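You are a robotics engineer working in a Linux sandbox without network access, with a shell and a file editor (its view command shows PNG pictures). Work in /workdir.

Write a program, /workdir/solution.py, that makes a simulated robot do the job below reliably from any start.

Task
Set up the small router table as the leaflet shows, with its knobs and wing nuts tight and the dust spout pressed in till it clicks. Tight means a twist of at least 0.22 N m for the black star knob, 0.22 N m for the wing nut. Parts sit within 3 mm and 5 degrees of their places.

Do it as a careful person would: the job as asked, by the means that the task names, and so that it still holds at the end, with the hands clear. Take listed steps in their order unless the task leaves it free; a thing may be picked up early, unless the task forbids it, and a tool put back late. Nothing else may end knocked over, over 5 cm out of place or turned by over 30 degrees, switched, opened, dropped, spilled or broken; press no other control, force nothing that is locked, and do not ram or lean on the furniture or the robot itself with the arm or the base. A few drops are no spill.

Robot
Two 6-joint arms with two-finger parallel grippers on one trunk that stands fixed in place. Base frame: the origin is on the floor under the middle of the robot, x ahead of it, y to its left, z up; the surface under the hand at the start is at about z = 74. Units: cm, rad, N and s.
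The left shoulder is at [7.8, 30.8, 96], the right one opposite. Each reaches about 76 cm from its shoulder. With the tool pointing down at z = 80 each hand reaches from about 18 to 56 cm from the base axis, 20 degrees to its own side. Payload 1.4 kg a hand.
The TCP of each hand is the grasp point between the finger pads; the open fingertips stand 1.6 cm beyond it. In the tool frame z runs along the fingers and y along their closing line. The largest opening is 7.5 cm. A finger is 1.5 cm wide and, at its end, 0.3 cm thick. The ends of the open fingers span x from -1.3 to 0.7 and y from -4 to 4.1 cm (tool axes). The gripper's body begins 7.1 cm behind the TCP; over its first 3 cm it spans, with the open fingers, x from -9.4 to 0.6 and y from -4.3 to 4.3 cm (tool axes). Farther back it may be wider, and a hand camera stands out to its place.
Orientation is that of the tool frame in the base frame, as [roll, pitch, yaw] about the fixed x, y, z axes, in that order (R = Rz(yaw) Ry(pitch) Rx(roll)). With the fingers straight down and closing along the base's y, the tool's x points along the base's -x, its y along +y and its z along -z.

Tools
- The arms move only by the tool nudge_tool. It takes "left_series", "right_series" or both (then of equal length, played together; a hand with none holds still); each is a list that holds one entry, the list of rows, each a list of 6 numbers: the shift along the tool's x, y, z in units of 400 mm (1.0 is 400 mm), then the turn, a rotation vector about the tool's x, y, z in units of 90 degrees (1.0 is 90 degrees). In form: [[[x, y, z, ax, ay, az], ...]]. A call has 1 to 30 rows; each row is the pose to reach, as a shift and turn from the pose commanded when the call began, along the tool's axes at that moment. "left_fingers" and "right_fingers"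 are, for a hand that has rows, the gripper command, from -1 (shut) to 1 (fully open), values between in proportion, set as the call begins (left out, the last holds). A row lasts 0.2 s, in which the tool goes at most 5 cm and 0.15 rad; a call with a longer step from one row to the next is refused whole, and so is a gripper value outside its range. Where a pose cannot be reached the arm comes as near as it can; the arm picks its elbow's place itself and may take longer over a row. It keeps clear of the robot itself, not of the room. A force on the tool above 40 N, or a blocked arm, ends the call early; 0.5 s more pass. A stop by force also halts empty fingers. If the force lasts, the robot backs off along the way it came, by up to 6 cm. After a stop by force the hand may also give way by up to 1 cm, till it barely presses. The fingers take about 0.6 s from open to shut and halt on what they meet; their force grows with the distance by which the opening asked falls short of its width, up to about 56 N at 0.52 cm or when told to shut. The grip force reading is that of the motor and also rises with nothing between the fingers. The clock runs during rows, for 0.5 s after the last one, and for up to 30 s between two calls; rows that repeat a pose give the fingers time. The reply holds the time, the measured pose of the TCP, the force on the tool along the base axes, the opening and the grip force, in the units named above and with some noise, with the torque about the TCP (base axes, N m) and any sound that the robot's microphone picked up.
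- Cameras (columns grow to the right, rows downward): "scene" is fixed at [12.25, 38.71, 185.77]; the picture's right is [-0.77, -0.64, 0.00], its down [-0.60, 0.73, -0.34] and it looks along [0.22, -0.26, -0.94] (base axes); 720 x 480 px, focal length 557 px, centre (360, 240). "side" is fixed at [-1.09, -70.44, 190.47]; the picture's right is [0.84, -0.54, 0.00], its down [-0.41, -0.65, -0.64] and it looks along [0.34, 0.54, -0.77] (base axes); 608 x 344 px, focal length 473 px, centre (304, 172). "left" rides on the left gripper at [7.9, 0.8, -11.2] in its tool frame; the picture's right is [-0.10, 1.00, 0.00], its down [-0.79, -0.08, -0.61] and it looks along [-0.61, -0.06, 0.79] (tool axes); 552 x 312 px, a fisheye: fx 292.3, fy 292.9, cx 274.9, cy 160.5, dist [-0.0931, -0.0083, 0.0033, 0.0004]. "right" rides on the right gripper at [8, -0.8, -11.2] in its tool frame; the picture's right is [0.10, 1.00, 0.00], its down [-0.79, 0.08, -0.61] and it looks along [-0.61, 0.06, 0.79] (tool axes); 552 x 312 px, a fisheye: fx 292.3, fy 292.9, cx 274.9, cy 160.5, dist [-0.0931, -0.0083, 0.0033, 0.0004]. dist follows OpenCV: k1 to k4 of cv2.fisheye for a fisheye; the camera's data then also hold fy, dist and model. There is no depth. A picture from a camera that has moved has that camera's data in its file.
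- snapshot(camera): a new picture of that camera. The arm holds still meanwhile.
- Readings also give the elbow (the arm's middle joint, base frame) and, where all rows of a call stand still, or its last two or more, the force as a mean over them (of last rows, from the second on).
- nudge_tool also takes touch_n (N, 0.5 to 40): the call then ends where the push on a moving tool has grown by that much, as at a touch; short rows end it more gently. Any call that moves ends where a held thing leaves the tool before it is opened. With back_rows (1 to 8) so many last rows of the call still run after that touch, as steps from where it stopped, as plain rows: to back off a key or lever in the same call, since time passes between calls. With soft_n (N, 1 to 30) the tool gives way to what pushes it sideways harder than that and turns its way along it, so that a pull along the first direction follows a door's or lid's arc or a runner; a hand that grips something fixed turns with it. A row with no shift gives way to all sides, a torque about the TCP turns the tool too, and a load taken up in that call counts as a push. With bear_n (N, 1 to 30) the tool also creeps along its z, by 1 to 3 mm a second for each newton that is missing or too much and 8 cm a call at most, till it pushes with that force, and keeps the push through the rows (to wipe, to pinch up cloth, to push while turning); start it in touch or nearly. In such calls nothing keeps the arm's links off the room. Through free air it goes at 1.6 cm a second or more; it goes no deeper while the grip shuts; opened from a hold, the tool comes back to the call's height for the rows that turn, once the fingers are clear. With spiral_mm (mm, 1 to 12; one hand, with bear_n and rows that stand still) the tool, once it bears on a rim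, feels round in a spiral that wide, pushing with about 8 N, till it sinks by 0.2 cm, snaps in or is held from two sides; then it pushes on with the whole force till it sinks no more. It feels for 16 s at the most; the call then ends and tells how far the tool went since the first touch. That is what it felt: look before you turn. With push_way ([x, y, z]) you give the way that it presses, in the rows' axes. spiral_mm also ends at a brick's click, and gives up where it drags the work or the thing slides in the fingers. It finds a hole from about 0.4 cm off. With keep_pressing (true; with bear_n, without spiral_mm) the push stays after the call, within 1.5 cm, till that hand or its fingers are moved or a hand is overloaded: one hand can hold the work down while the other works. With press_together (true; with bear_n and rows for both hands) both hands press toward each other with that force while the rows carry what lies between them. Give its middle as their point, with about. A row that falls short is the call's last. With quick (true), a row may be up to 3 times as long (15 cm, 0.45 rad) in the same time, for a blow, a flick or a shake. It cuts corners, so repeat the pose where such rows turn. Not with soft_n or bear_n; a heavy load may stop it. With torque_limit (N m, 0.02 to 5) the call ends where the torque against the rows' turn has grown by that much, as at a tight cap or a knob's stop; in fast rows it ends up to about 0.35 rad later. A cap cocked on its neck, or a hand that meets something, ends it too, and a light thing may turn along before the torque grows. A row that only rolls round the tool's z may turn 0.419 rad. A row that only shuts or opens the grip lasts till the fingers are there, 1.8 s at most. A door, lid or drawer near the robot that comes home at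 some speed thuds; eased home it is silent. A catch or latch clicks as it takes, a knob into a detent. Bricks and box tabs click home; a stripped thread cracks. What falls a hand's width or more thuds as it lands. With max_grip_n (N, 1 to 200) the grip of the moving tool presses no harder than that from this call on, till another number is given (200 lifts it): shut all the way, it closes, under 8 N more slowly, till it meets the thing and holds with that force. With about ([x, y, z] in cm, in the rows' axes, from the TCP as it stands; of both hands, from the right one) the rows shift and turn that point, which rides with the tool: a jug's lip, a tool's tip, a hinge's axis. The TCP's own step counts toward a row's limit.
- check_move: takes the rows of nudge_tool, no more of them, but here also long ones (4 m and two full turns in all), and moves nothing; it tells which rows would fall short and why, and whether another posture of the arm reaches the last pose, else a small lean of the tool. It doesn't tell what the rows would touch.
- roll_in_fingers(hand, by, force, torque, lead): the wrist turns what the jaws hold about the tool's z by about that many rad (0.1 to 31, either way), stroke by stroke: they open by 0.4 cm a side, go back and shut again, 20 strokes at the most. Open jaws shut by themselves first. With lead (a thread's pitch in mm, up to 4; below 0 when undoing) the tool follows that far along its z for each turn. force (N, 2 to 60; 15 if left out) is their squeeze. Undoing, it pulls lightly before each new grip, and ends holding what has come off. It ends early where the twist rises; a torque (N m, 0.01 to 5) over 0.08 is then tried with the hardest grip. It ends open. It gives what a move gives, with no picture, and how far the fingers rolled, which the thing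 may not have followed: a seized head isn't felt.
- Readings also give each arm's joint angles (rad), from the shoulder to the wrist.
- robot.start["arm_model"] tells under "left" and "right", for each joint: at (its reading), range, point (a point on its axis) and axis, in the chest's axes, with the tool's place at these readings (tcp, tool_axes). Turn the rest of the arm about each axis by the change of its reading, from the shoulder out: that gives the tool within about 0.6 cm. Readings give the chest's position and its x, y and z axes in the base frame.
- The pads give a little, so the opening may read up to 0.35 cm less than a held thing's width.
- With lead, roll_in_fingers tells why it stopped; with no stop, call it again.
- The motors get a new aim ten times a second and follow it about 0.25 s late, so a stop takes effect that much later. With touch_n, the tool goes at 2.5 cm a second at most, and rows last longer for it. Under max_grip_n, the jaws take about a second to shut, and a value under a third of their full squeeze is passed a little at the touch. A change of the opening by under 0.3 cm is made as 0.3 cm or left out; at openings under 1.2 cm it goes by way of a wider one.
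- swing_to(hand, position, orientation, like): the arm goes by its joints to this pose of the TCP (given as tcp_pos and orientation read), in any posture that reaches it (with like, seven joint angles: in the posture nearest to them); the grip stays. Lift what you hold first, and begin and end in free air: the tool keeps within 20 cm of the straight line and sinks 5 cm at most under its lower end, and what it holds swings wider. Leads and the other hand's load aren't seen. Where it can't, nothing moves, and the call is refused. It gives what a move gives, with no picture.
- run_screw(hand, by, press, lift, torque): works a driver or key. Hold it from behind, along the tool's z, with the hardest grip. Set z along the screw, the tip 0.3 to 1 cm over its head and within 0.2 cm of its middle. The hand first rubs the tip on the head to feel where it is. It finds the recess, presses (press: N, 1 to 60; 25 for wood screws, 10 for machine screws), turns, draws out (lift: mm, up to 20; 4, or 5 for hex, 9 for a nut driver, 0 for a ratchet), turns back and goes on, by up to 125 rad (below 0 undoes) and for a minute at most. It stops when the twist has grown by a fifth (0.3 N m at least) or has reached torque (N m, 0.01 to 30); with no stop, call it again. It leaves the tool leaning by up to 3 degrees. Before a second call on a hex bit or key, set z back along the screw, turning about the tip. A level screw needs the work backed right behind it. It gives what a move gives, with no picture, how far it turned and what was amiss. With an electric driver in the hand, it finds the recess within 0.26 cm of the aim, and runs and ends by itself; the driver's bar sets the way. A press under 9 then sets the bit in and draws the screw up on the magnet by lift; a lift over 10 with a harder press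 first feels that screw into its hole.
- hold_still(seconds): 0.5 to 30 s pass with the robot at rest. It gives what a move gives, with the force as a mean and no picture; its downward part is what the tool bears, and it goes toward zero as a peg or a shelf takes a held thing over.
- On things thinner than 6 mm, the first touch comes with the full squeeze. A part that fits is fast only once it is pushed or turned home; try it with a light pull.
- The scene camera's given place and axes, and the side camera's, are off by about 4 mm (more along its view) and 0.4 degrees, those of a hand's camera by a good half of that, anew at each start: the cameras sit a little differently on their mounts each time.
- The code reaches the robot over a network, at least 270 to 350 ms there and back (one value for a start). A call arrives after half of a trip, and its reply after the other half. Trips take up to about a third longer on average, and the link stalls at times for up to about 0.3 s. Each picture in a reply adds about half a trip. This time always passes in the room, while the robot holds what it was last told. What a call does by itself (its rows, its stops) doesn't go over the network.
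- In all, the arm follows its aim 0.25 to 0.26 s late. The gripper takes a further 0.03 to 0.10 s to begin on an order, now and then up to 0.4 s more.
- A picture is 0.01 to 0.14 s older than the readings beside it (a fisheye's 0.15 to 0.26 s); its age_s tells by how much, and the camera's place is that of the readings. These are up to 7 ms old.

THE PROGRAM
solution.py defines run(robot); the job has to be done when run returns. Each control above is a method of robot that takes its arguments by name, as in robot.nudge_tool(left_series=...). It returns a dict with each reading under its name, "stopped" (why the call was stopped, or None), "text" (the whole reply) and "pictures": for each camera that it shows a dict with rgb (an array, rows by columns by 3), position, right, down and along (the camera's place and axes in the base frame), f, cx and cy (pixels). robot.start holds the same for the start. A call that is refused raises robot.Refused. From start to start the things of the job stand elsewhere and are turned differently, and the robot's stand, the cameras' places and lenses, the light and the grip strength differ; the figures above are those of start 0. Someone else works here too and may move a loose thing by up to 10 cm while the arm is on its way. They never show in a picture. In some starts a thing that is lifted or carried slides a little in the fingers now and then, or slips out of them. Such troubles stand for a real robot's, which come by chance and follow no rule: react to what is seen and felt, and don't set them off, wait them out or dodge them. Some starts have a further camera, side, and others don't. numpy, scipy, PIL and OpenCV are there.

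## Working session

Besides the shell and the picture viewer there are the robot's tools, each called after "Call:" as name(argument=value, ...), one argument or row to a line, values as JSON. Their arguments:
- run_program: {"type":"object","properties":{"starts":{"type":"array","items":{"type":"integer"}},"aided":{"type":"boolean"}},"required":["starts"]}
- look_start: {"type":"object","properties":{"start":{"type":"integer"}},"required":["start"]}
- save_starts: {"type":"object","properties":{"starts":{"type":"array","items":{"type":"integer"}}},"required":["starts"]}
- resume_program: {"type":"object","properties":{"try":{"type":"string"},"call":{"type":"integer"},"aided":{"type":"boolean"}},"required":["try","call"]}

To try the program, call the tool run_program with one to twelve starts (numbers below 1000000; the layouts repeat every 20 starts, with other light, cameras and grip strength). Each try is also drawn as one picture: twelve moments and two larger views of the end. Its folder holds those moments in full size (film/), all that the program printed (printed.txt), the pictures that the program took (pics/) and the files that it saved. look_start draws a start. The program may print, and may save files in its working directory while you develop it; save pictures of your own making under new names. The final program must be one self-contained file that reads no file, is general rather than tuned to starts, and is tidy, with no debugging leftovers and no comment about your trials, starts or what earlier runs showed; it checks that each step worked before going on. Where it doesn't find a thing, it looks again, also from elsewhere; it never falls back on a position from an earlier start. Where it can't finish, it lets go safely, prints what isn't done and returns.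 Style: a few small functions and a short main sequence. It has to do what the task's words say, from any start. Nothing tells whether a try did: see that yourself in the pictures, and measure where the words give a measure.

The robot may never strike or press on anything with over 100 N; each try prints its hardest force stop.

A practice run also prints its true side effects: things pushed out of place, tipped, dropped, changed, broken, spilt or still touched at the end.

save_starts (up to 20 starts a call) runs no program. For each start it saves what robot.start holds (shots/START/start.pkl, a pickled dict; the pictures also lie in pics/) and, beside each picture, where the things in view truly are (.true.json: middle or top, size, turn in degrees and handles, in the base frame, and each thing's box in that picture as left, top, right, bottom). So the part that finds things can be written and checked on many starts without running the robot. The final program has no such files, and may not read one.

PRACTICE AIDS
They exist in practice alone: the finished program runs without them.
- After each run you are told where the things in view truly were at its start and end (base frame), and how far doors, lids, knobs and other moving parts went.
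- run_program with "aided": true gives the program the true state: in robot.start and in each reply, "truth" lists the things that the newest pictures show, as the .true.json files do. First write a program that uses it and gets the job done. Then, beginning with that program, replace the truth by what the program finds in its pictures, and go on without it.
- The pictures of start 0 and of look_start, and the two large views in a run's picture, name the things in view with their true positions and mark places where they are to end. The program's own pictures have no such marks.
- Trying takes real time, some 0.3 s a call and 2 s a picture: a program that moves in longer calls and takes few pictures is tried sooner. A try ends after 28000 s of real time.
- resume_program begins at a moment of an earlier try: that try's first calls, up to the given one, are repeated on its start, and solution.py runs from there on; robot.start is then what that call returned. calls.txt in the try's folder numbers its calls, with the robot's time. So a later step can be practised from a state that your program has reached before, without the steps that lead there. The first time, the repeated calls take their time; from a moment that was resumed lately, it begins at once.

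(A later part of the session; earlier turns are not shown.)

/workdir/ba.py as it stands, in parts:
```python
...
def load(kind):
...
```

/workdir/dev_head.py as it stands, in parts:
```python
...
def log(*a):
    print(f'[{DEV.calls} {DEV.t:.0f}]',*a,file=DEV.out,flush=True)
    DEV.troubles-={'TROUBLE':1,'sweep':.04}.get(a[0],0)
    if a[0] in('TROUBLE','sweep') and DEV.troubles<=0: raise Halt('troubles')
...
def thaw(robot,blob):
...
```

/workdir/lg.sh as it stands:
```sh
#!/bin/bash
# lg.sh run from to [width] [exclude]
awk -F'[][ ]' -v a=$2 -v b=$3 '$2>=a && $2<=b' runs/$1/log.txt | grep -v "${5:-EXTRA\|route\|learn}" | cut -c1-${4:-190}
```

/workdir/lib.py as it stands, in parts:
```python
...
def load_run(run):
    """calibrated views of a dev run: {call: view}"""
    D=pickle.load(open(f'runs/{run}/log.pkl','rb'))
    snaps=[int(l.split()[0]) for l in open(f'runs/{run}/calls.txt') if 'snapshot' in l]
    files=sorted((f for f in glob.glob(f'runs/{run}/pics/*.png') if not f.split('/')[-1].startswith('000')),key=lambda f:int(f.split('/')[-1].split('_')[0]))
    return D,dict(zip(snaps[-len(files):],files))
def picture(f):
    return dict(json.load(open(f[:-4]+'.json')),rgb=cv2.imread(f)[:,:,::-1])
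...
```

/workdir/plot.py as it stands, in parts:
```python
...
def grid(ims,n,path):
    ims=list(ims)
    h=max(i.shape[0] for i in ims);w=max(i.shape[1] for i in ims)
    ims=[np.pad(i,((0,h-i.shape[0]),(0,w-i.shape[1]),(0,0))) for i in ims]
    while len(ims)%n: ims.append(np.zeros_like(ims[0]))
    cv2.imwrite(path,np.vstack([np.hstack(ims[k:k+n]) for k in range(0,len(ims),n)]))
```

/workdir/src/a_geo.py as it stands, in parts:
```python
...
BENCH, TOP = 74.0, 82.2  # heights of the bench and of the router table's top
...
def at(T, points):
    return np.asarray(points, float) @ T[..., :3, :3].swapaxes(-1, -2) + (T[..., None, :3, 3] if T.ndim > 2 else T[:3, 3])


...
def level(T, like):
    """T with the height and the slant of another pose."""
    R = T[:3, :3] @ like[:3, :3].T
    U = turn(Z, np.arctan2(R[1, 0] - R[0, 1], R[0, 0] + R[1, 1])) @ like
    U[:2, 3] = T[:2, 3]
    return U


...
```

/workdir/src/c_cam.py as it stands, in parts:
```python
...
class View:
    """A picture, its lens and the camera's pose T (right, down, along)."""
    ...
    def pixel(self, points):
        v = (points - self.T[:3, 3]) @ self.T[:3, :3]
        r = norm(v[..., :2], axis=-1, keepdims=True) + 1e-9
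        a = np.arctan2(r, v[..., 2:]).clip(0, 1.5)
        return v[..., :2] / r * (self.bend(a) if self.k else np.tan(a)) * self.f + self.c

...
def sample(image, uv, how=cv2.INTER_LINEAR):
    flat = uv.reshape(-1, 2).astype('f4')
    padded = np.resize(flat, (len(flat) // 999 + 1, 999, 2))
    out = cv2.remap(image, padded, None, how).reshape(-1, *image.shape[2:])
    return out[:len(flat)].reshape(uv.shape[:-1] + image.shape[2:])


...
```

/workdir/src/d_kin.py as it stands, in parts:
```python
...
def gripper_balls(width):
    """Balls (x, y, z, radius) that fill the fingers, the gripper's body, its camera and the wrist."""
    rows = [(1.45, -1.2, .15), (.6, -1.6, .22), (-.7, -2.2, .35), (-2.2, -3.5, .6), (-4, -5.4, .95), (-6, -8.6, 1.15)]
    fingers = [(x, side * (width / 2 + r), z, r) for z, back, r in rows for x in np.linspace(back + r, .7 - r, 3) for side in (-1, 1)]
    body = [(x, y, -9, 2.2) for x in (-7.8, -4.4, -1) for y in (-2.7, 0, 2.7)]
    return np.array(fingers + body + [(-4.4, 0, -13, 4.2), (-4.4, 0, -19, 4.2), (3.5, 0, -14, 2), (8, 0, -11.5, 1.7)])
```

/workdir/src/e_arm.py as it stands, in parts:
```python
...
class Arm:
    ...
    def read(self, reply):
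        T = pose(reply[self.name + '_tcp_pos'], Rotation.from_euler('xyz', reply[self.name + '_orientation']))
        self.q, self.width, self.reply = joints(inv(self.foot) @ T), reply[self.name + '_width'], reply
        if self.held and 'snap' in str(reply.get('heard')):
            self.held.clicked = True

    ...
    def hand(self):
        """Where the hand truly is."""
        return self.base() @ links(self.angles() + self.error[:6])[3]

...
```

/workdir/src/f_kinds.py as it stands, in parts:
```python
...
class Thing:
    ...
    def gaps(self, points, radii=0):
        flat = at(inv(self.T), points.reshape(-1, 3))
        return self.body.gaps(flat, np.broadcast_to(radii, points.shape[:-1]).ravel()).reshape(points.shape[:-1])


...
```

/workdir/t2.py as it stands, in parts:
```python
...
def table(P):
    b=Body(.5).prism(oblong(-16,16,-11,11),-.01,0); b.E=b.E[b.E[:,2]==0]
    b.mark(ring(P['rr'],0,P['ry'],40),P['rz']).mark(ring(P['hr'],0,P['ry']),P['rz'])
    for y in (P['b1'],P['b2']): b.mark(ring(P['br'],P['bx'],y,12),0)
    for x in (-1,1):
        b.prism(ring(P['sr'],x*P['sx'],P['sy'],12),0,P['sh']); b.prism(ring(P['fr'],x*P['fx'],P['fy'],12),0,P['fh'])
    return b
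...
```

View /workdir/view/sv.png

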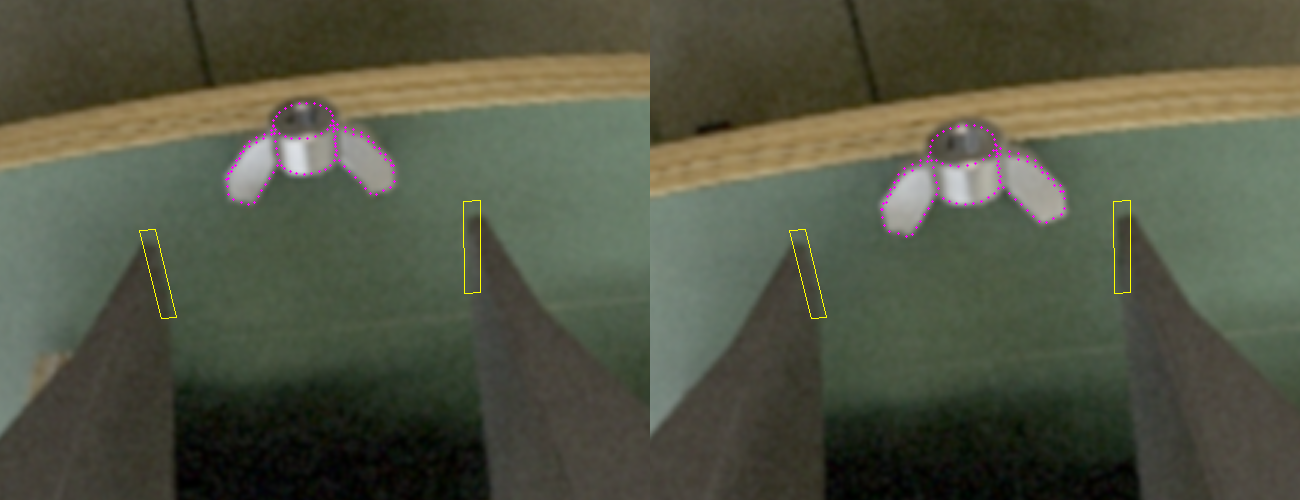

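```bash
cd /workdir; cat > t39.py <<'E'
import re,glob,sys
for f in sorted(glob.glob(f'runs/{sys.argv[1]}_start*/log.txt')):
    L=[l for l in open(f) if 'EXTRA' not in l]
    plan=''
    for i,l in enumerate(L):
        if '] plan' in l: plan=l.split('lean')[-1].split()[0] if 'lean' in l else ''; arm='L' if ' left ' in l else 'R'
        if '] grip' in l:
            name=l.split()[3]
            if len(sys.argv)>2 and name not in sys.argv[2:]: continue
            miss=re.findall(r'miss \[(.*)\]',L[i-1])
            m=[float(x) for x in miss[0].split()] if miss else []
            w=float(l.split()[4])
            W=dict(fence=6,washer=2.3,knob=3.55,spout=3.35,riser=3.55,featherboard=5.55,nut=3.5,guard=1.4,block=2.75)[name]
            print(f.split('/')[1][9:],l.split()[0][1:],name[:5],arm,'lean',plan,'w',w,'!!' if abs(w-W)>.3 else '','miss',[round(x,1) for x in m[:3]],l.split(' F ')[1].split(' w ')[0],l.split('lag')[1].strip().replace('.','').replace('  ',' '))
E
python3 t39.py 028 nut washer
```

```text
0 119 washe L lean 26.0 w 2.17  miss [0.1, -0.9, 2.1] [-4.9, 6.1, 0.4] M [-0.1, 0.02, -0.02] [ 6 19  3  5 -20 12]
0 148 washe R lean 36.0 w 2.25  miss [1.4, -0.2, 2.2] [-4.8, -0.9, 0.5] M [0.05, -0.02, 0.02] [-0 23 -1 19 12 -0]
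0 169 washe L lean 11.0 w 2.23  miss [-0.9, 1.1, -1.5] [-1.0, 0.8, 5.1] M [0.1, 0.04, 0.03] [ 7 28 10 -14 21 13]
0 541 nut L lean 13.0 w 3.46  miss [0.4, 1.1, 0.2] [-3.2, 5.6, 1.4] M [0.02, 0.06, -0.04] [ -8 26 -16 -21 -21 -15]
0 559 nut L lean 38.0 w 3.48  miss [1.0, 0.7, 1.0] [-1.1, -0.2, 1.7] M [0.05, 0.05, -0.04] [ -4 21 13 -22 19 -16]
0 577 nut L lean 11.0 w 3.49  miss [1.4, -0.8, 0.4] [1.5, -0.2, 5.4] M [0.08, 0.06, 0.03] [ 7 25 13 -18 20 14]
0 679 nut R lean 38.0 w 0.0 !! miss [10.9, -4.0, 12.5] [3.7, -0.2, 1.7] M [-0.06, -0.21, 0.04] [ 3 1 13 -6 6 14]
0 700 nut R lean 8.0 w 3.49  miss [-1.7, 0.3, 1.4] [0.4, 0.0, 7.1] M [-0.05, 0.08, -0.04] [ -3 25 14 -42 -14 -6]
0 717 nut R lean 39.0 w 3.49  miss [-1.3, -0.7, -0.9] [0.3, 0.8, 2.2] M [0.05, 0.03, -0.01] [ -5 21 10 -21 14 -9]
0 738 nut L lean 16.0 w 3.49  miss [-0.7, 1.2, 0.9] [0.9, -0.8, 6.4] M [0.06, 0.0, 0.0] [ 5 33  7 -16 19 -12]
10 79 washe L lean 6.0 w 2.17  miss [3.5, -5.8, 1.3] [0.2, 0.4, 6.7] M [0.03, -0.04, -0.02] [ 5 30 17  2 -17 -12]
10 111 washe L lean 11.0 w 2.24  miss [-0.0, -0.5, -0.5] [-2.6, 2.1, 0.9] M [0.07, -0.02, 0.05] [ 8 26 -13 -18 17 15]
10 506 nut R lean 44.0 w 3.47  miss [1.7, -1.4, 2.0] [-4.1, -0.4, 1.0] M [0.06, -0.07, 0.01] [11 25 -9 11 20 10]
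10 526 nut L lean 10.0 w 3.47  miss [2.6, -1.7, 2.1] [-4.1, 3.5, 0.3] M [0.05, 0.01, 0.06] [ 4 25 -14 -20 17 11]
10 635 nut R lean 36.0 w 1.2 !! miss [0.1, -2.5, 2.5] [-6.8, -3.0, 3.1] M [0.03, -0.04, 0.03] [12 28 6 -6 18 16]
10 652 nut R lean 38.0 w 3.49  miss [-1.3, 0.0, -0.2] [-0.5, 0.3, 1.9] M [-0.05, 0.06, -0.06] [ -9 24 12 -29 15 -13]
10 673 nut L lean 10.0 w 3.49  miss [-0.4, -0.2, -0.2] [0.5, -0.8, 6.0] M [0.06, -0.03, 0.08] [ 7 27 6 -9 16 14]
11 71 washe L lean 11.0 w 2.2  miss [0.6, -0.4, 1.4] [0.7, 1.4, 4.8] M [0.11, 0.09, -0.03] [ -5 28 10 -21  1 -11]
11 129 washe L lean 10.0 w 2.2  miss [-0.1, 0.9, -0.4] [5.1, -3.4, 6.6] M [0.11, 0.11, -0.04] [ -8 28 17 -15 21 -13]
13 152 washe L lean 16.0 w 2.23  miss [4.2, -3.0, 2.2] [-5.2, 4.6, 0.4] M [0.05, -0.02, 0.0] [ -0 32 -17 -13 17 -12]
13 201 washe R lean 11.0 w 2.26  miss [-0.2, 0.4, -0.0] [1.3, -0.9, 5.4] M [0.02, 0.07, 0.03] [ 5 25 15 -20  2 14]
13 220 washe L lean 10.0 w 2.2  miss [1.4, -1.5, 0.6] [-0.3, -1.1, 4.8] M [0.04, 0.0, 0.03] [ 9 28 18 -19 -17 13]
13 582 nut R lean 13.0 w 3.48  miss [1.2, 0.2, 1.6] [-3.9, -0.8, 0.5] M [0.0, 0.07, -0.01] [ -5 24 -10 -26 16 -2]
13 599 nut R lean 38.0 w 3.48  miss [1.0, 0.6, 1.8] [-0.5, 0.7, 2.9] M [-0.01, 0.03, 0.0] [ -5 24 11 -19 -15 -16]
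13 620 nut L lean 10.0 w 3.51  miss [1.0, -1.1, 1.4] [1.6, -0.3, 6.7] M [-0.02, 0.1, 0.01] [ -6 33 11 -15 -0 15]
13 770 nut R lean 41.0 w 0.9 !! miss [-1.8, -2.0, 3.8] [-6.4, -0.5, 8.2] M [-0.8, 0.72, -0.32] [ -4 45 -22 -48 -23 -23]
13 960 nut R lean 26.0 w 3.48  miss [-1.4, -0.2, -0.2] [-3.7, -1.2, 1.5] M [-0.07, 0.02, -0.1] [ -5 28 -21 -24 -15 -14]
13 980 nut L lean 38.0 w 3.51  miss [0.9, 0.5, 1.5] [-1.6, 0.6, 3.9] M [0.02, 0.06, 0.0] [ 4 31 3 -8 20 6]
13 1003 nut L lean 10.0 w 3.51  miss [-0.8, 1.3, -0.6] [-0.2, 0.9, 3.1] M [0.01, 0.02, -0.01] [ 6 40 -11 -4 -17 13]
19 129 washe L lean 26.0 w 2.18  miss [-0.9, -0.2, 0.2] [-4.1, 6.4, 2.0] M [-0.02, -0.04, 0.1] [ 9 33 -22 20 15  9]
2 75 washe L lean 5.0 w 2.18  miss [2.2, -1.4, 2.3] [-1.6, -1.8, 5.4] M [0.03, 0.05, 0.01] [ 4 33 13 -13 -14 10]
2 141 washe L lean 10.0 w 0.0 !! miss [-0.2, -1.9, 7.7] [0.5, -1.1, 7.2] M [0.03, 0.08, 0.01] [ 11 41 20 -24 -19 11]
2 160 washe L lean 5.0 w 0.0 !! miss [0.7, 1.7, 28.7] [-0.2, -0.2, 7.7] M [0.04, 0.08, 0.07] [ -2 45 24 -31 27 12]
2 181 washe L lean 31.0 w 0.0 !! miss [-2.1, 5.9, 6.9] [-4.4, 0.4, 3.2] M [-0.05, 0.02, -0.07] [ -8 30 -10 -29 -19 -17]
2 205 washe R lean 36.0 w 0.0 !! miss [-0.6, 3.5, 6.0] [-5.3, -4.4, 0.3] M [0.04, -0.02, 0.06] [ 3 34 -22 19 16 16]
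2 227 washe L lean 16.0 w 2.15  miss [-4.8, 4.3, 5.2] [-3.8, 1.2, 4.3] M [0.03, 0.07, -0.06] [-14 38 -15 -30 -17 -16]
2 243 washe L lean 11.0 w 2.26  miss [-4.8, -1.4, -0.6] [-0.3, 0.3, 8.7] M [-0.03, -0.01, 0.03] [ 2 25 22 -45 22  9]
2 599 nut R lean 8.0 w 3.51  miss [-0.6, -2.7, -0.3] [-1.3, 0.3, 7.9] M [0.0, 0.17, -0.02] [ 10 18 11 -27 17 -13]
2 615 nut R lean 39.0 w 3.47  miss [0.1, 1.3, 0.3] [-0.6, 1.3, 1.7] M [0.06, 0.05, -0.04] [-10 19 12 -16 12 -16]
2 635 nut L lean 10.0 w 3.47  miss [0.4, -1.1, 0.8] [1.6, -0.2, 5.2] M [0.03, 0.0, -0.03] [ -8 28 19 -18 15 -13]
2 738 nut R lean 43.0 w 3.47  miss [1.0, -0.3, -0.3] [-2.6, -0.3, 0.1] M [0.05, 0.05, 0.02] [ 8 20 -15 -16 16 11]
2 759 nut L lean 10.0 w 3.47  miss [-1.9, 2.1, -1.4] [-0.9, 2.4, 3.5] M [0.01, -0.01, -0.03] [ -7 30  5 -17 12 -12]
3 94 washe L lean 10.0 w 2.18  miss [0.5, 0.7, -0.3] [-0.5, 0.1, 1.9] M [0.08, 0.04, 0.03] [ 5 31  5 -14 19 10]
3 131 washe L lean 26.0 w 2.16  miss [-0.5, -0.5, 1.1] [-4.2, 4.1, 1.2] M [-0.01, -0.04, 0.01] [ 0 34 -31 31 16 12]
5 74 nut L lean 13.0 w 0.0 !! miss [-1.3, -0.1, 4.2] [-7.5, 2.3, 7.5] M [-0.24, -0.7, 0.01] [ 12 36 -17 -36 -12 -5]
5 110 washe L lean 21.0 w 2.18  miss [-1.6, -1.1, 0.7] [-5.2, 5.2, 0.8] M [0.01, 0.02, -0.03] [ -4 45 -44 -8 -1 -10]
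5 147 washe L lean 26.0 w 2.17  miss [-0.9, 2.9, -1.2] [-4.4, 6.3, 1.4] M [-0.02, -0.07, 0.0] [ -0 27 -10  8 17 -11]
6 78 washe L lean 15.0 w 2.26  miss [0.6, -1.6, 1.7] [-0.7, 1.9, 1.7] M [-0.02, 0.02, -0.04] [ -6 28 -14 20 -13 -10]
6 119 washe R lean 11.0 w 0.0 !! miss [-0.3, 0.3, 1.6] [0.4, 0.5, 4.1] M [-0.02, 0.05, -0.01] [ -5 28 19 -23  2 -10]
6 139 washe R lean 11.0 w 0.0 !! miss [1.4, -0.7, 0.7] [-0.8, -0.4, 3.5] M [-0.05, 0.05, 0.02] [ 6 27 18 -22 -22 10]
6 160 washe R lean 10.0 w 0.0 !! miss [1.1, -0.9, 1.4] [-0.8, 0.6, 2.8] M [0.05, 0.06, -0.02] [ -4 28 17 -21 21 -8]
6 179 washe R lean 21.0 w 0.0 !! miss [-1.0, 0.3, 0.1] [-3.6, -0.8, 1.9] M [-0.06, 0.04, 0.0] [ 6 24 -7 -25 -19  9]
6 200 washe R lean 0.0 w 2.26  miss [-0.6, 0.5, -1.5] [0.2, 0.1, 3.5] M [-0.06, 0.04, 0.0] [ -7 29 10 -16 -20 -15]
6 221 washe L lean 15.0 w 2.26  miss [1.6, -1.3, 1.6] [-3.3, 3.4, 1.0] M [0.05, -0.03, -0.03] [ -2 23 -3 -16 17 -13]
6 645 nut R lean 38.0 w 0.0 !! miss [1.9, 0.7, 1.9] [1.5, -0.5, 1.9] M [-0.03, 0.06, 0.04] [ 5 26  7 -10  2  7]
7 80 washe L lean 10.0 w 2.22  miss [-0.5, -0.7, 0.5] [0.8, 2.2, 6.6] M [-0.03, 0.03, 0.02] [ -7 23 11 -14 13 11]
7 112 washe L lean 21.0 w 2.24  miss [0.1, 0.2, -0.1] [3.4, -3.2, 3.6] M [0.02, 0.07, 0.04] [-7 10 24 6 20 1]
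7 445 nut L lean 8.0 w 3.48  miss [-0.1, 1.2, 1.1] [-1.2, 0.3, 3.3] M [0.04, 0.04, 0.01] [ 6 31  8 -9 -2 -13]
7 462 nut L lean 39.0 w 3.5  miss [-0.4, -0.1, -0.2] [-0.8, 0.6, 2.4] M [-0.01, 0.06, -0.02] [ -7 23 12 -16 11 -9]
7 485 nut L lean 11.0 w 3.5  miss [1.2, 0.0, 1.0] [-2.9, 2.4, 0.1] M [0.11, -0.01, 0.02] [ 5 25 -14 -21 16 12]
7 590 nut L lean 44.0 w 0.0 !! miss [-2.7, -2.8, 4.9] [-3.5, 7.1, 3.4] M [0.01, 0.16, -0.04] [ 9 39 -21 -10  3 -1]
7 622 nut R lean 44.0 w 3.48  miss [0.4, 2.0, 4.8] [-2.1, -2.1, 3.0] M [0.09, 0.01, 0.01] [ 3 27 -15 12 18 -16]
7 643 nut L lean 10.0 w 3.5  miss [0.2, -1.4, 0.5] [-4.3, 3.2, 1.2] M [0.01, 0.0, 0.06] [ 8 26 -15 -15 14  9]
7 667 nut L lean 0.0 w 3.5  miss [-0.8, 0.3, -2.2] [0.1, -0.2, 3.9] M [0.09, -0.06, -0.05] [ 7 24 17 -17 12 -13]
8 132 washe R lean 31.0 w 0.0 !! miss [14.5, 2.3, 20.8] [-12.5, -3.6, 4.0] M [-0.04, 0.07, 0.03] [ -5 42 -51 34 -21 14]
8 156 washe R lean 36.0 w 0.0 !! miss [] [5.8, 1.1, 3.2] M [-0.06, 0.09, 0.02] [-1 -8 35 6 -3 -3]
```

```bash
cd /workdir; cat >> lib.py <<'E'
class _R: Refused=Exception
def shop_at(D,call):
    """the shop as frozen last before this call, with the arms as recorded at the call"""
    exec(open('dev_head.py').read().split('def thaw')[1].split('def run')[0].join(['def thaw','']),globals())
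    shop,_=thaw(_R(),D['states'][max([k for k in D['states'] if k<=call] or [min(D['states'])])])
    for a in shop.arms:
        r=[r for r in D['rec'] if r['h']==a.name and r['call']<=call]
        if r: a.q,a.aim,a.width=r[-1]['q'],r[-1]['aim'],r[-1]['w']
    for s in D['shots']:
        if s['call']<=call and s['name']=='table' and s['T'] is not None: shop.table.T=level(s['T'],shop.table.T)
    return shop
E
cat > t40.py <<'E'
"""what is near the arm at a call: t40.py run call.."""
exec(open('lib.py').read())
run=sys.argv[1]; D,files=load_run(run)
for call in map(int,sys.argv[2:]):
    shop=shop_at(D,call); r=[r for r in D['rec'] if r['call']<=call][-1]; a=shop.arms[r['h']=='right']
    H=a.hand(); B=gripper_balls(a.width); P=at(H,B[:,:3])
    print(call,a.name,'tcp',H[:3,3],'x',H[:3,0],'z',H[:3,2],'q',a.q,'F',r['f'],'M',r['m'],'w',a.width)
    F,M=np.array(r['f']),np.array(r['m'])*100
    print('   lever(tool)',H[:3,:3].T@np.cross(F,M)/(F@F),'F(tool)',H[:3,:3].T@F)
    for t in shop.things:
        g=t.gaps(P,B[:,3]); k=g.argmin()
        if g[k]<2.5: print('   ',t.name,'gap',g[k].round(2),'ball',B[k],'in thing',at(inv(t.T),P[k]))
    k=(P[:,2]-B[:,3]).argmin(); print('    bench',(P[k,2]-B[k,3]-BENCH).round(2),B[k])
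E
python3 t40.py 028_start5 73; python3 t40.py 028_start13 769; python3 t40.py 028_start0 678; python3 t40.py 028_start7 589 621;  python3 t40.py 028_start2 140 159 180 204; python3 t40.py 028_start8 103 131 190 208;  python3 t40.py 028_start11 365
```

```text
73 left tcp [30.41  8.47 76.29] x [-0.97  0.03 -0.23] z [ 0.23 -0.01 -0.97] q [-0.69  0.51  2.11  0.38 -0.11 -0.73] F [-6.6, 1.8, 5.6] M [0.21, -0.43, 0.08] w 5.39
   lever(tool) [-3.82  2.3  -2.34] F(tool) [ 5.22  1.58 -6.96]
    trunk gap 0.81 ball [  8.    0.  -11.5   1.7] in thing [20.01  8.81 85.68]
    table gap 0.46 ball [-7.45 -3.84 -6.    1.15] in thing [ 10.66 -10.57   1.61]
    nut gap 0.86 ball [-0.25  2.84  1.45  0.15] in thing [2.81 0.32 1.73]
    bench 0.59 [ 0.55 -2.84  1.45  0.15]
769 right tcp [ 57.18 -12.03  75.82] x [-0.4  -0.36 -0.84] z [ 0.59  0.6  -0.54] q [ 0.22  0.93  1.73 -0.37 -0.48 -0.3 ] F [-7.9, -1.0, 7.9] M [-0.84, 0.74, -0.35] w 3.51
   lever(tool) [ 8.91 -2.43 -4.23] F(tool) [-3.14  5.05 -9.51]
    rack gap 0.53 ball [-1.05 -1.9   1.45  0.15] in thing [-9.    3.33  1.88]
    nut gap 0.5 ball [0.48 1.97 0.6  0.22] in thing [1.51 0.5  2.89]
    bench -0.45 [  8.    0.  -11.5   1.7]
678 right tcp [ 38.93 -20.03  77.42] x [-0.71  0.37  0.6 ] z [-0.52  0.29 -0.8 ] q [ 0.08  1.14  1.2   1.31 -0.36  0.51] F [4.7, -1.9, 2.8] M [-0.16, -0.37, -0.09] w 5.38
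   lever(tool) [-6.23  1.51  2.99] F(tool) [-2.38  0.58 -5.25]
    rack gap 1.53 ball [-7.45  3.84 -6.    1.15] in thing [-2.6   4.27  3.88]
    guard gap 2.12 ball [-7.8 -2.7 -9.   2.2] in thing [7.82 3.81 5.32]
    block gap 2.05 ball [0.55 2.84 1.45 0.15] in thing [-3.6   1.59  2.7 ]
    nut gap 0.72 ball [-1.05 -2.84  1.45  0.15] in thing [-2.28  0.95  2.62]
    bench 1.43 [-1.05 -2.84  1.45  0.15]
589 left tcp [ 43.54 -13.83  76.62] x [0.7  0.16 0.69] z [ 0.67  0.15 -0.72] q [-1.14  1.3   0.89  0.69 -0.75  1.87] F [-3.9, 5.7, 3.9] M [-0.06, 0.28, -0.1] w 5.37
   lever(tool) [-2.85  0.39 -1.07] F(tool) [ 0.86 -6.4  -4.6 ]
    guard gap -0.25 ball [-1.4   3.29 -2.2   0.6 ] in thing [-3.83  0.25  3.82]
    nut gap 0.68 ball [-1.05 -2.83  1.45  0.15] in thing [-2.63  0.23  1.57]
    bench 0.64 [-7.45 -3.83 -6.    1.15]
621 right tcp [ 43.4  -13.39  76.14] x [-0.63 -0.44 -0.64] z [ 0.67  0.11 -0.73] q [ 0.52  0.54  2.32 -0.45  0.22 -0.09] F [-4.9, -2.9, 5.8] M [0.18, 0.1, 0.09] w 5.39
   lever(tool) [-0.22  2.49 -0.65] F(tool) [ 0.67 -1.99 -7.85]
    guard gap 1.34 ball [ 0.1  -3.29 -2.2   0.6 ] in thing [-5.44  1.14  4.76]
    nut gap 0.79 ball [ 0.55 -2.84  1.45  0.15] in thing [2.74 0.73 1.31]
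    bench -0.08 [0.55 2.84 1.45 0.15]
140 left tcp [50.21 16.73 76.65] x [-0.   -0.98 -0.18] z [ 0.    0.18 -0.98] q [-0.27  0.9   1.38  0.88 -0.19 -1.86] F [-0.8, -0.6, 4.4] M [0.02, -0.24, 0.09] w 4.17
   lever(tool) [-0.97 -4.92 -0.83] F(tool) [-0.2   0.79 -4.44]
    table gap -0.73 ball [-0.45  3.23 -6.    1.15] in thing [ 0.3  11.39  0.42]
    leaflet gap 0.12 ball [-0.45 -3.23 -6.    1.15] in thing [  0.87 -10.87   8.61]
    bench 0.97 [0.55 2.23 1.45 0.15]
159 left tcp [50.69 17.8  78.73] x [ 0.32  0.94 -0.07] z [-0.01 -0.07 -1.  ] q [-0.35  0.86  1.37  0.87  0.06  1.54] F [-5.5, 1.4, 16.4] M [-0.14, -0.88, 0.01] w 4.1
   lever(tool) [ 0.73  4.8  -1.67] F(tool) [ -1.6   -5.47 -16.39]
    table gap -0.3 ball [-2.35 -3.   -4.    0.95] in thing [-0.44 11.54  0.65]
    leaflet gap 0.26 ball [-0.25  3.   -4.    0.95] in thing [  0.07 -10.81   8.76]
    bench 3.07 [ 0.55 -2.2   1.45  0.15]
180 left tcp [50.   18.39 76.65] x [-0.22  0.82 -0.52] z [ 0.13 -0.5  -0.85] q [-0.17  0.76  1.67  0.43  0.48  1.06] F [-10.0, 5.2, 8.8] M [-0.33, -0.83, 0.01] w 4.13
   lever(tool) [-4.48  3.09 -3.03] F(tool) [  1.96  -8.35 -11.44]
    table gap -1.58 ball [  8.    0.  -11.5   1.7] in thing [-14.35  10.66   0.12]
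    leaflet gap 0.37 ball [-4.45  3.01 -4.    0.95] in thing [ -0.57 -10.92   8.35]
    bench 0.96 [0.55 2.21 1.45 0.15]
204 right tcp [50.46 15.34 76.62] x [-0.2  -0.77 -0.61] z [ 0.15  0.59 -0.8 ] q [ 0.77  1.33  0.61  0.55 -0.32 -0.47] F [-7.5, -5.9, 2.5] M [0.07, -0.14, 0.06] w 4.17
   lever(tool) [-1.4   0.16 -0.82] F(tool) [ 4.52  5.79 -6.58]
    table gap -1.13 ball [-0.45  3.23 -6.    1.15] in thing [ 3.43 11.02 -0.54]
    leaflet gap 0.08 ball [-4.45 -3.04 -4.    0.95] in thing [  1.28 -10.63   8.47]
    washer gap 2.25 ball [ 0.35 -2.44 -0.7   0.35] in thing [1.67 3.43 2.97]
    bench 0.98 [0.55 2.23 1.45 0.15]
103 right tcp [ 68.3  -12.73  78.1 ] x [-0.56  0.79 -0.25] z [ 0.63  0.21 -0.75] q [ 0.22  1.01  1.31 -0.08 -0.02  1.14] F [0.0, 0.9, 0.6] M [-0.02, 0.05, 0.01] w 0.0
   lever(tool) [-0.18 -0.61 -2.5 ] F(tool) [ 0.56  0.89 -0.26]
    bench 2.64 [ 0.55 -0.15  1.45  0.15]
131 right tcp [ 70.   -12.23  77.97] x [-0.7  -0.41 -0.58] z [ 0.51  0.29 -0.81] q [ 0.28  1.27  0.66  0.42 -0.09 -0.17] F [-7.6, -1.5, 2.2] M [0.01, -0.02, 0.07] w 4.17
   lever(tool) [-0.43  0.79 -0.01] F(tool) [ 4.67  2.5  -6.07]
    leaflet gap 1.42 ball [-7.45  3.23 -6.    1.15] in thing [24.87 -3.79 13.2 ]
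    washer gap 1.51 ball [0.55 2.23 1.45 0.15] in thing [-2.31 -1.49  2.46]
    bench 2.31 [0.55 2.23 1.45 0.15]
190 right tcp [ 69.01 -14.49  76.53] x [-0.38 -0.65 -0.66] z [ 0.32  0.58 -0.75] q [ 0.18  1.28  0.71  0.46 -0.49 -0.7 ] F [-9.5, -1.8, 2.9] M [-0.1, 0.02, -0.09] w 4.17
   lever(tool) [ 0.93 -0.65 -0.34] F(tool) [ 2.83  7.37 -6.29]
    bench 0.91 [ 0.55 -2.23  1.45  0.15]
208 right tcp [ 67.24 -11.53  76.32] x [-0.8   0.19 -0.56] z [ 0.54 -0.17 -0.82] q [0.4  1.28 0.67 0.52 0.42 0.58] F [-6.2, -2.4, -0.5] M [0.03, 0.01, 0.04] w 4.17
   lever(tool) [ 0.25  0.45 -0.22] F(tool) [ 4.8  -3.88 -2.54]
    leaflet gap -0.16 ball [-1.   2.7 -9.   2.2] in thing [ 24.34 -10.5   10.26]
    block gap 1.99 ball [  8.    0.  -11.5   1.7] in thing [-3.74 -3.27  7.29]
    washer gap 1.06 ball [-1.05  2.23  1.45  0.15] in thing [-2.06 -1.24  1.65]
    bench 0.6 [0.55 2.23 1.45 0.15]
365 left tcp [67.39 61.17 81.38] x [-0.2  -0.44 -0.88] z [ 0.82  0.42 -0.4 ] q [ 0.54  1.11  1.23 -0.42  0.08 -0.32] F [-0.7, 0.2, -0.4] M [0.01, 0.02, -0.03] w 0.0
   lever(tool) [ 3.56 -2.41 -0.36] F(tool) [ 0.41  0.65 -0.33]
    table gap 2.3 ball [  8.    0.  -11.5   1.7] in thing [-20.    13.26  -3.24]
    bench 3.26 [  8.    0.  -11.5   1.7]
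```

```bash
cd /workdir; cat e5.py t38.py; ls runs/029*/pics; ./lg.sh 028_start2 95 250 170 'EXTRA\|route\|learn\|follow\|noted [^w]\|table seen'
```

```text
def work(robot):
    shop=Shop(robot)
    for arm in shop.arms: arm.settle()
    survey(shop)
    for arm in shop.arms: calibrate(shop,arm)
    L,R=shop.arms; park(shop,R); out=[]
    P=np.array([40,-8,90.]); b=L.bearing(P)
    for roll,w in((1.57,4),(-1.57,4),(0,4),(0,0.01)):
        T=shift(*P)@turn(Z,b)@turn(Y,pi/2+.1)@turn(Z,roll)
        L.follow(route(shop,L,L.solve(T)),opening=w); L.line(T)
        g=Thing('trunk',L.hand()); g.body=gripper(4).solid([(x,y,z) for x in(-9,10) for y in(-5,5) for z in(-10,-30)]); shop.things.append(g)
        for pts,d in((at(L.hand(),[[0,0,1.6],[-1,0,-2]]),17),(at(L.hand(),[[0,0,1.6],[-9,0,-9],[9,0,-11]]),24)):
            R.follow(route(shop,R,R.solve(viewpoint(shop,R,pts,d))),opening=7.5)
            v=R.look(); out.append((DEV.calls,v.T,L.hand(),L.width))
        park(shop,R); shop.things.remove(g)
    pickle.dump(out,open('fing.pkl','wb'))
exec(open('lib.py').read())
D,files=load_run('029_start1'); out=pickle.load(open('runs/029_start1/fing.pkl','rb')); ims=[]
for k,y in((0,2.15),(2,-2.15),(1,2.15),(3,-2.15)):
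    call,cam,hand,w=out[k]; v=View(picture(files[call])); v.T=cam; s=70 if k in(0,2) else 35
    x0,z0=(-5,-3) if s==70 else (-12,-11); n=(490,420)
    xs,zs=np.meshgrid(x0+np.arange(n[0])/s,z0+np.arange(n[1])/s)
    im=sample(v.rgb,v.pixel(at(hand,np.dstack([xs,xs*0+y,zs]).reshape(-1,3)))).reshape(n[1],n[0],3)
    im=np.ascontiguousarray((255*(im[:,:,::-1]/255)**.6).astype('u1'))
    for x in range(x0,x0+15):
        for z in range(z0,z0+15): cv2.circle(im,((x-x0)*s,(z-z0)*s),2,(0,0,255) if x==0 or z==0 else (0,255,255),-1)
    ims.append(im)
grid(ims,2,'view/sv.png')
000_left.json
000_left.png
000_right.json
000_right.png
000_scene.json
000_scene.png
000_side.json
000_side.png
008_scene.json
008_scene.png
009_side.json
009_side.png
013_left.json
013_left.png
016_left.json
016_left.png
019_left.json
019_left.png
021_left.json
021_left.png
024_left.json
024_left.png
027_left.json
027_left.png
034_right.json
034_right.png
037_right.json
037_right.png
039_right.json
039_right.png
042_right.json
042_right.png
044_right.json
044_right.png
047_right.json
047_right.png
060_right.json
060_right.png
062_right.json
062_right.png
073_right.json
073_right.png
075_right.json
075_right.png
084_right.json
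084_right.png
088_right.json
088_right.png
097_right.json
097_right.png
099_right.json
099_right.png
[96 281] examine washer [56.14 74.79 74.4 ]
[102 300]    noted washer [51.58 10.38 74.4 ] 0.87 [0.87 1.  ] [ 1.78 -0.24 -0.01] tilt 0.0/0 yaw 0.0/-52.0
[103 300]    noted washer [56.06 74.73 74.4 ] 0.5 [0.64 0.69] [ 46.57 643.27  -0.01] tilt 0.0/0 yaw 0.0/-52.0
[103 300] examine washer [51.58 10.38 74.4 ]
[106 340]    noted washer [51.74 10.29 74.43] 0.71 [0.87 0.74] [ 3.41 -1.06  0.26] tilt 0.2/0 yaw 0.1/-52.0
[106 340] plan washer NONE [51.74 10.29 74.43] take [inf inf] goal 0.7325592811489776 16
[106 340] plan washer NONE [51.74 10.29 74.43] take [inf inf] goal 0.7325592811489776 16
[106 340] plan washer NONE [51.74 10.29 74.43] take [inf inf] goal 0.7325592811489776 16
[106 340] plan washer NONE [51.74 10.29 74.43] take [inf inf] goal 0.7325592811489776 16
[106 340] drag washer left [0. 7. 0.] cost 1.9 roll lean side [ 0.6   0.18 -0.5 ] [-0.48  0.99  1.22  0.74  0.06  1.  ]
[108 354] part washer share 0.9 moved [-0.84 -0.46  0.34 -0.1  -0.04  0.09] truth [ 2.56 -1.51  0.6 ] tilt 0.3/0 yaw 0.2/-52.0
[110 358] pressed [-3.38  2.69  0.32  8.2  15.85  4.93] F [2.2, 0.8, 8.0] M [0.04, 0.08, 0.03] w 0.0 lag [-11.  49.  25. -28.  25.  14.]
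[112 364] examine washer [51.65 17.25 74.46]
[114 370]    noted washer [52.05 16.05 74.42] 0.72 [0.86 0.77] [5.48 1.54 0.24] tilt 0.3/0 yaw 10.0/-54.0
[114 370] plan washer NONE [52.05 16.05 74.42] take [inf inf] goal 0.7325590120187543 16
[114 370] plan washer NONE [52.05 16.05 74.42] take [inf inf] goal 0.7325590120187543 16
[114 370] plan washer NONE [52.05 16.05 74.42] take [inf inf] goal 0.7325590120187543 16
[114 370] plan washer NONE [52.05 16.05 74.42] take [inf inf] goal 0.7325590120187543 16
[114 370] TROUBLE the washer is out of reach
[121 398]    noted washer [51.68 15.89 74.4 ] 0.87 [0.87 1.  ] [ 1.79 -0.06 -0.01] tilt 0.0/0 yaw 10.0/-54.0
[122 398]    noted washer [56.12 74.78 74.4 ] 0.5 [0.64 0.7 ] [ 46.22 588.75   0.01] tilt 0.0/0 yaw 10.0/-54.0
[122 398] examine washer [51.68 15.89 74.4 ]
[125 431]    noted washer [51.82 15.83 74.42] 0.74 [0.88 0.77] [ 3.17 -0.7   0.24] tilt 0.3/0 yaw 0.2/-54.0
[125 431] plan washer NONE [51.82 15.83 74.42] take [inf inf] goal 0.7322228944716891 16
[125 431] plan washer NONE [51.82 15.83 74.42] take [inf inf] goal 0.7322228944716891 16
[125 431] plan washer NONE [51.82 15.83 74.42] take [inf inf] goal 0.7322228944716891 16
[125 431] plan washer NONE [51.82 15.83 74.42] take [inf inf] goal 0.7322228944716891 16
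[125 431] drag washer left [-2.12  2.12  0.  ] cost 0.9 roll lean side [1.2  0.18 0.  ] [-0.42  0.89  1.42  0.62 -0.03  1.07]
[128 450] part washer share 0.86 moved [-1.    0.83  1.27 -2.62 -0.85 -0.75] truth [2.12 0.32 1.51] tilt 2.7/0 yaw -0.5/-54.0
[130 454] pressed [-4.98  0.86 -0.38  7.74 20.04 -0.69] F [0.6, 0.1, 7.5] M [0.0, 0.05, 0.07] w 0.0 lag [ -8.  45.  27. -31.  29.  11.]
[132 458] examine washer [49.59 18.05 74.55]
[134 464]    noted washer [50.32 17.33 74.41] 0.77 [0.9  0.78] [3.21 1.33 0.05] tilt 0.1/0 yaw 0.0/-54.0
[134 464] plan washer [50.32 17.33] 16 cost 2.8 left first 0.6 to goal 0.7 lean 10.0 10.0
[137 475] part washer share 0.85 moved [-0.71  0.18  0.38  0.13 -0.03 -0.01] truth [2.5  1.5  0.43] tilt 0.1/0 yaw 0.0/-54.0
[139 477] part washer share 0.79 moved [-0.16 -0.09  0.09  0.12 -0.05  0.01] truth [2.33 1.4  0.49] tilt 0.3/0 yaw 0.0/-54.0
[141 481] grip washer 0.0 F [0.5, -1.1, 7.2] M [0.03, 0.08, 0.01] w 0.0 lag [ 11.  41.  20. -24. -19.  11.]
[143 486] TROUBLE the fingers missed the washer
[150 499]    noted washer [50.41 17.29 74.4 ] 0.87 [0.87 1.  ] [ 2.1  -0.11 -0.01] tilt 0.0/0 yaw 0.1/-57.0
[151 499]    noted washer [56.13 74.78 74.4 ] 0.5 [0.63 0.7 ] [ 59.28 574.82   0.01] tilt 0.0/0 yaw 10.0/-57.0
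[151 499] examine washer [50.41 17.29 74.4 ]
[154 535]    noted washer [50.57 17.26 74.42] 0.76 [0.89 0.78] [ 3.66 -0.39  0.24] tilt 0.2/0 yaw 9.8/-57.0
[154 535] plan washer [50.57 17.26] 16 cost 3.9 left first 1.5 to goal 0.9 lean 5.0 5.0
[156 543] part washer share 0.79 moved [-0.94  2.21  0.08 -0.08  0.05 -0.07] truth [2.72 1.82 0.33] tilt 0.3/0 yaw 9.7/-57.0
[158 545] part washer share 0.76 moved [ 0.31 -1.64  0.36 -0.16  0.09  0.13] truth [3.02 0.2  0.67] tilt 0.4/0 yaw 9.9/-57.0
[160 549] grip washer 0.0 F [-0.2, -0.2, 7.7] M [0.04, 0.08, 0.07] w 0.0 lag [ -2.  45.  24. -31.  27.  12.]
[161 552] STOP {'left hand out of reach, approached as far as the arm can': "row 1 (row 1: the arm can't take that pose from this posture; short by 0.0 cm and 0.052 rad)"
[164 556] TROUBLE the fingers missed the washer
[171 571]    noted washer [50.42 17.29 74.4 ] 0.87 [0.87 1.  ] [ 2.2  -0.06 -0.01] tilt 0.0/0 yaw 0.0/-57.0
[172 571]    noted washer [56.13 74.79 74.4 ] 0.49 [0.63 0.68] [ 59.34 574.86   0.01] tilt 0.0/0 yaw 10.0/-57.0
[172 571] examine washer [50.42 17.29 74.4 ]
[175 607]    noted washer [50.6  17.22 74.41] 0.77 [0.9  0.78] [ 3.95 -0.76  0.13] tilt 0.3/0 yaw 0.1/-57.0
[175 607] plan washer [50.6  17.22] 16 cost 4.8 left first 1.1 to goal 2.2 lean 31.0 31.0
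[177 615] part washer share 0.84 moved [-0.64  0.42  0.26 -0.13 -0.03 -0.1 ] truth [ 3.31 -0.33  0.39] tilt 0.4/0 yaw -0.0/-57.0
[179 617] part washer share 0.86 moved [-1.41 -1.32  0.46 -0.08 -0.04 -0.06] truth [ 1.9  -1.62  0.8 ] tilt 0.5/0 yaw -0.1/-57.0
[181 621] grip washer 0.0 F [-4.4, 0.4, 3.2] M [-0.05, 0.02, -0.07] w 0.0 lag [ -8.  30. -10. -29. -19. -17.]
[183 625] TROUBLE the fingers missed the washer
[192 643]    noted washer [50.68 15.46 74.4 ] 0.87 [0.87 1.  ] [ 1.84 -0.45 -0.  ] tilt 0.0/0 yaw 10.0/-53.0
[193 643]    noted washer [56.13 74.78 74.4 ] 0.5 [0.63 0.7 ] [ 56.26 592.79   0.01] tilt 0.0/0 yaw 10.0/-53.0
[193 643] examine washer [50.68 15.46 74.4 ]
[196 681]    noted washer [50.84 15.38 74.39] 0.8 [0.91 0.82] [ 3.41 -1.16 -0.08] tilt 0.3/0 yaw 0.1/-53.0
[196 681] plan washer [50.84 15.38] 16 cost 5.4 right first 1.4 to [ 33.  -13.5] 0.2 lean 36.0 36.0
[201 705] part washer share 0.78 moved [-1.54  3.4   1.88  0.94  0.27  0.07] truth [1.89 2.18 1.8 ] tilt 0.7/0 yaw 0.2/-53.0
[203 707] part washer share 0.72 moved [ 0.17  0.12 -0.06 -0.06 -0.11 -0.03] truth [1.93 2.09 1.37] tilt 0.6/0 yaw 0.2/-53.0
[205 711] grip washer 0.0 F [-5.3, -4.4, 0.3] M [0.04, -0.02, 0.06] w 0.0 lag [  3.  34. -22.  19.  16.  16.]
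[207 715] TROUBLE the fingers missed the washer
[216 735]    noted washer [50.7  17.41 74.4 ] 0.87 [0.87 1.  ] [ 2.01  0.14 -0.01] tilt 0.0/0 yaw 0.0/-5.0
[217 735]    noted washer [56.13 74.79 74.4 ] 0.5 [0.64 0.69] [ 56.34 573.93   0.01] tilt 0.0/0 yaw 10.0/-5.0
[217 735] examine washer [50.7  17.41 74.4 ]
[220 772]    noted washer [50.84 17.36 74.41] 0.79 [0.89 0.85] [ 3.36 -0.4   0.09] tilt 0.3/0 yaw 9.9/-5.0
[220 772] plan washer [50.84 17.36] 16 cost 5.6 left first 1.6 to [40.5 39. ] 0.2 lean 16.0 15.0
[223 786] part washer share 0.93 moved [-0.9   0.96  0.25  0.06 -0.03 -0.2 ] truth [2.46 0.56 0.34] tilt 0.2/0 yaw 9.7/-5.0
[225 788] part washer share 0.77 moved [-0.37 -1.86  0.09  0.04  0.   -0.03] truth [ 2.08 -1.3   0.4 ] tilt 0.2/0 yaw 9.7/-5.0
[227 791] grip washer 2.15 F [-3.8, 1.2, 4.3] M [0.03, 0.07, -0.06] w 2.15 lag [-14.  38. -15. -30. -17. -16.]
[229 793] held washer share 0.87 moved [ 2.11  0.24  1.07  0.01 -3.96  0.01] truth [2.36 0.29 0.33] tilt 4.0/1 yaw 9.9/-6.0 w 2.15
[231 800] held washer share 0.89 moved [-0.23 -0.18  0.07 -0.02 -0.27 -0.01] truth [1.69 1.71 0.32] tilt 0.5/4 yaw 45.0/29.0 w 2.15
[235 807] examine washer [40.46 38.97 74.4 ]
[237 811]    noted washer [40.46 38.93 74.48] 0.76 [0.87 0.82] [1.61 0.28 0.84] tilt 0.5/0 yaw 0.2/29.0
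[237 811] plan washer [40.46 38.93] 16 cost 2.3 left first 0.0 to goal 0.8 lean 11.0 10.0
[239 819] part washer share 0.95 moved [-0.26  0.57  0.23  0.   -0.27 -0.18] truth [1.32 0.85 1.07] tilt 0.6/0 yaw 0.1/29.0
[241 821] part washer share 0.87 moved [-0.61  1.03 -0.17 -0.18 -2.36 -0.21] truth [0.55 1.89 0.8 ] tilt 2.7/0 yaw -0.2/29.0
[243 825] grip washer 2.26 F [-0.3, 0.3, 8.7] M [-0.03, -0.01, 0.03] w 2.26 lag [  2.  25.  22. -45.  22.   9.]
[245 827] held washer share 0.87 moved [-0.66  0.38 -0.02 -0.01  0.08  0.  ] truth [1.81 1.44 1.5 ] tilt 2.8/0 yaw -0.2/30.0 w 2.26
[245 827] STATE held
[248 836] table left share 0.88 sd [0.36 0.32 0.77 5.45 2.98 3.3 ]
[248 836] held washer share 0.64 moved [ 0.28  0.06  0.02  0.02 -0.19 -0.  ] truth [ 1.4  -0.84  0.17] tilt 0.1/2 yaw 43.6/74.0 w 2.22
[250 838] table left share 0.92 sd [0.36 0.3  0.75 5.35 2.81 3.27]
[250 838] held washer share 0.67 moved [-0.04  0.01 -0.06  0.02 -0.01 -0.  ] truth [1.83 0.73 0.08] tilt 0.2/3 yaw 43.7/74.0 w 2.22
```

```bash
cd /workdir; cat > t41.py <<'E'
exec(open('lib.py').read())
D,files=load_run('029_start1'); out=pickle.load(open('runs/029_start1/fing.pkl','rb')); ims=[]
for k in(4,5,6,7):
    call,cam,hand,w=out[k]; v=View(picture(files[call])); v.T=cam; s=40
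    e=at(inv(hand),cam[:3,3]); x=.6; print(call,e,w)
    y0,z0=-7,-11; n=(560,560)
    ys,zs=np.meshgrid(y0+np.arange(n[0])/s,z0+np.arange(n[1])/s)
    im=sample(v.rgb,v.pixel(at(hand,np.dstack([ys*0+x,ys,zs]).reshape(-1,3)))).reshape(n[1],n[0],3)
    im=np.ascontiguousarray((255*(im[:,:,::-1]/255)**.5).astype('u1'))
    for y in range(y0,y0+15):
        for z in range(z0,z0+15): cv2.circle(im,((y-y0)*s,(z-z0)*s),2,(0,0,255) if y==0 or z==0 else (0,255,255),-1)
    ims.append(im)
grid(ims,2,'view/sv.png')
E
python3 t41.py
```

```text
61 [-17.66  -5.09  -8.44] 3.99
64 [-24.87  -2.34   3.8 ] 3.99
71 [-17.84  -5.13  -8.35] 0.0
73 [-22.71  -9.17 -16.78] 0.0
```

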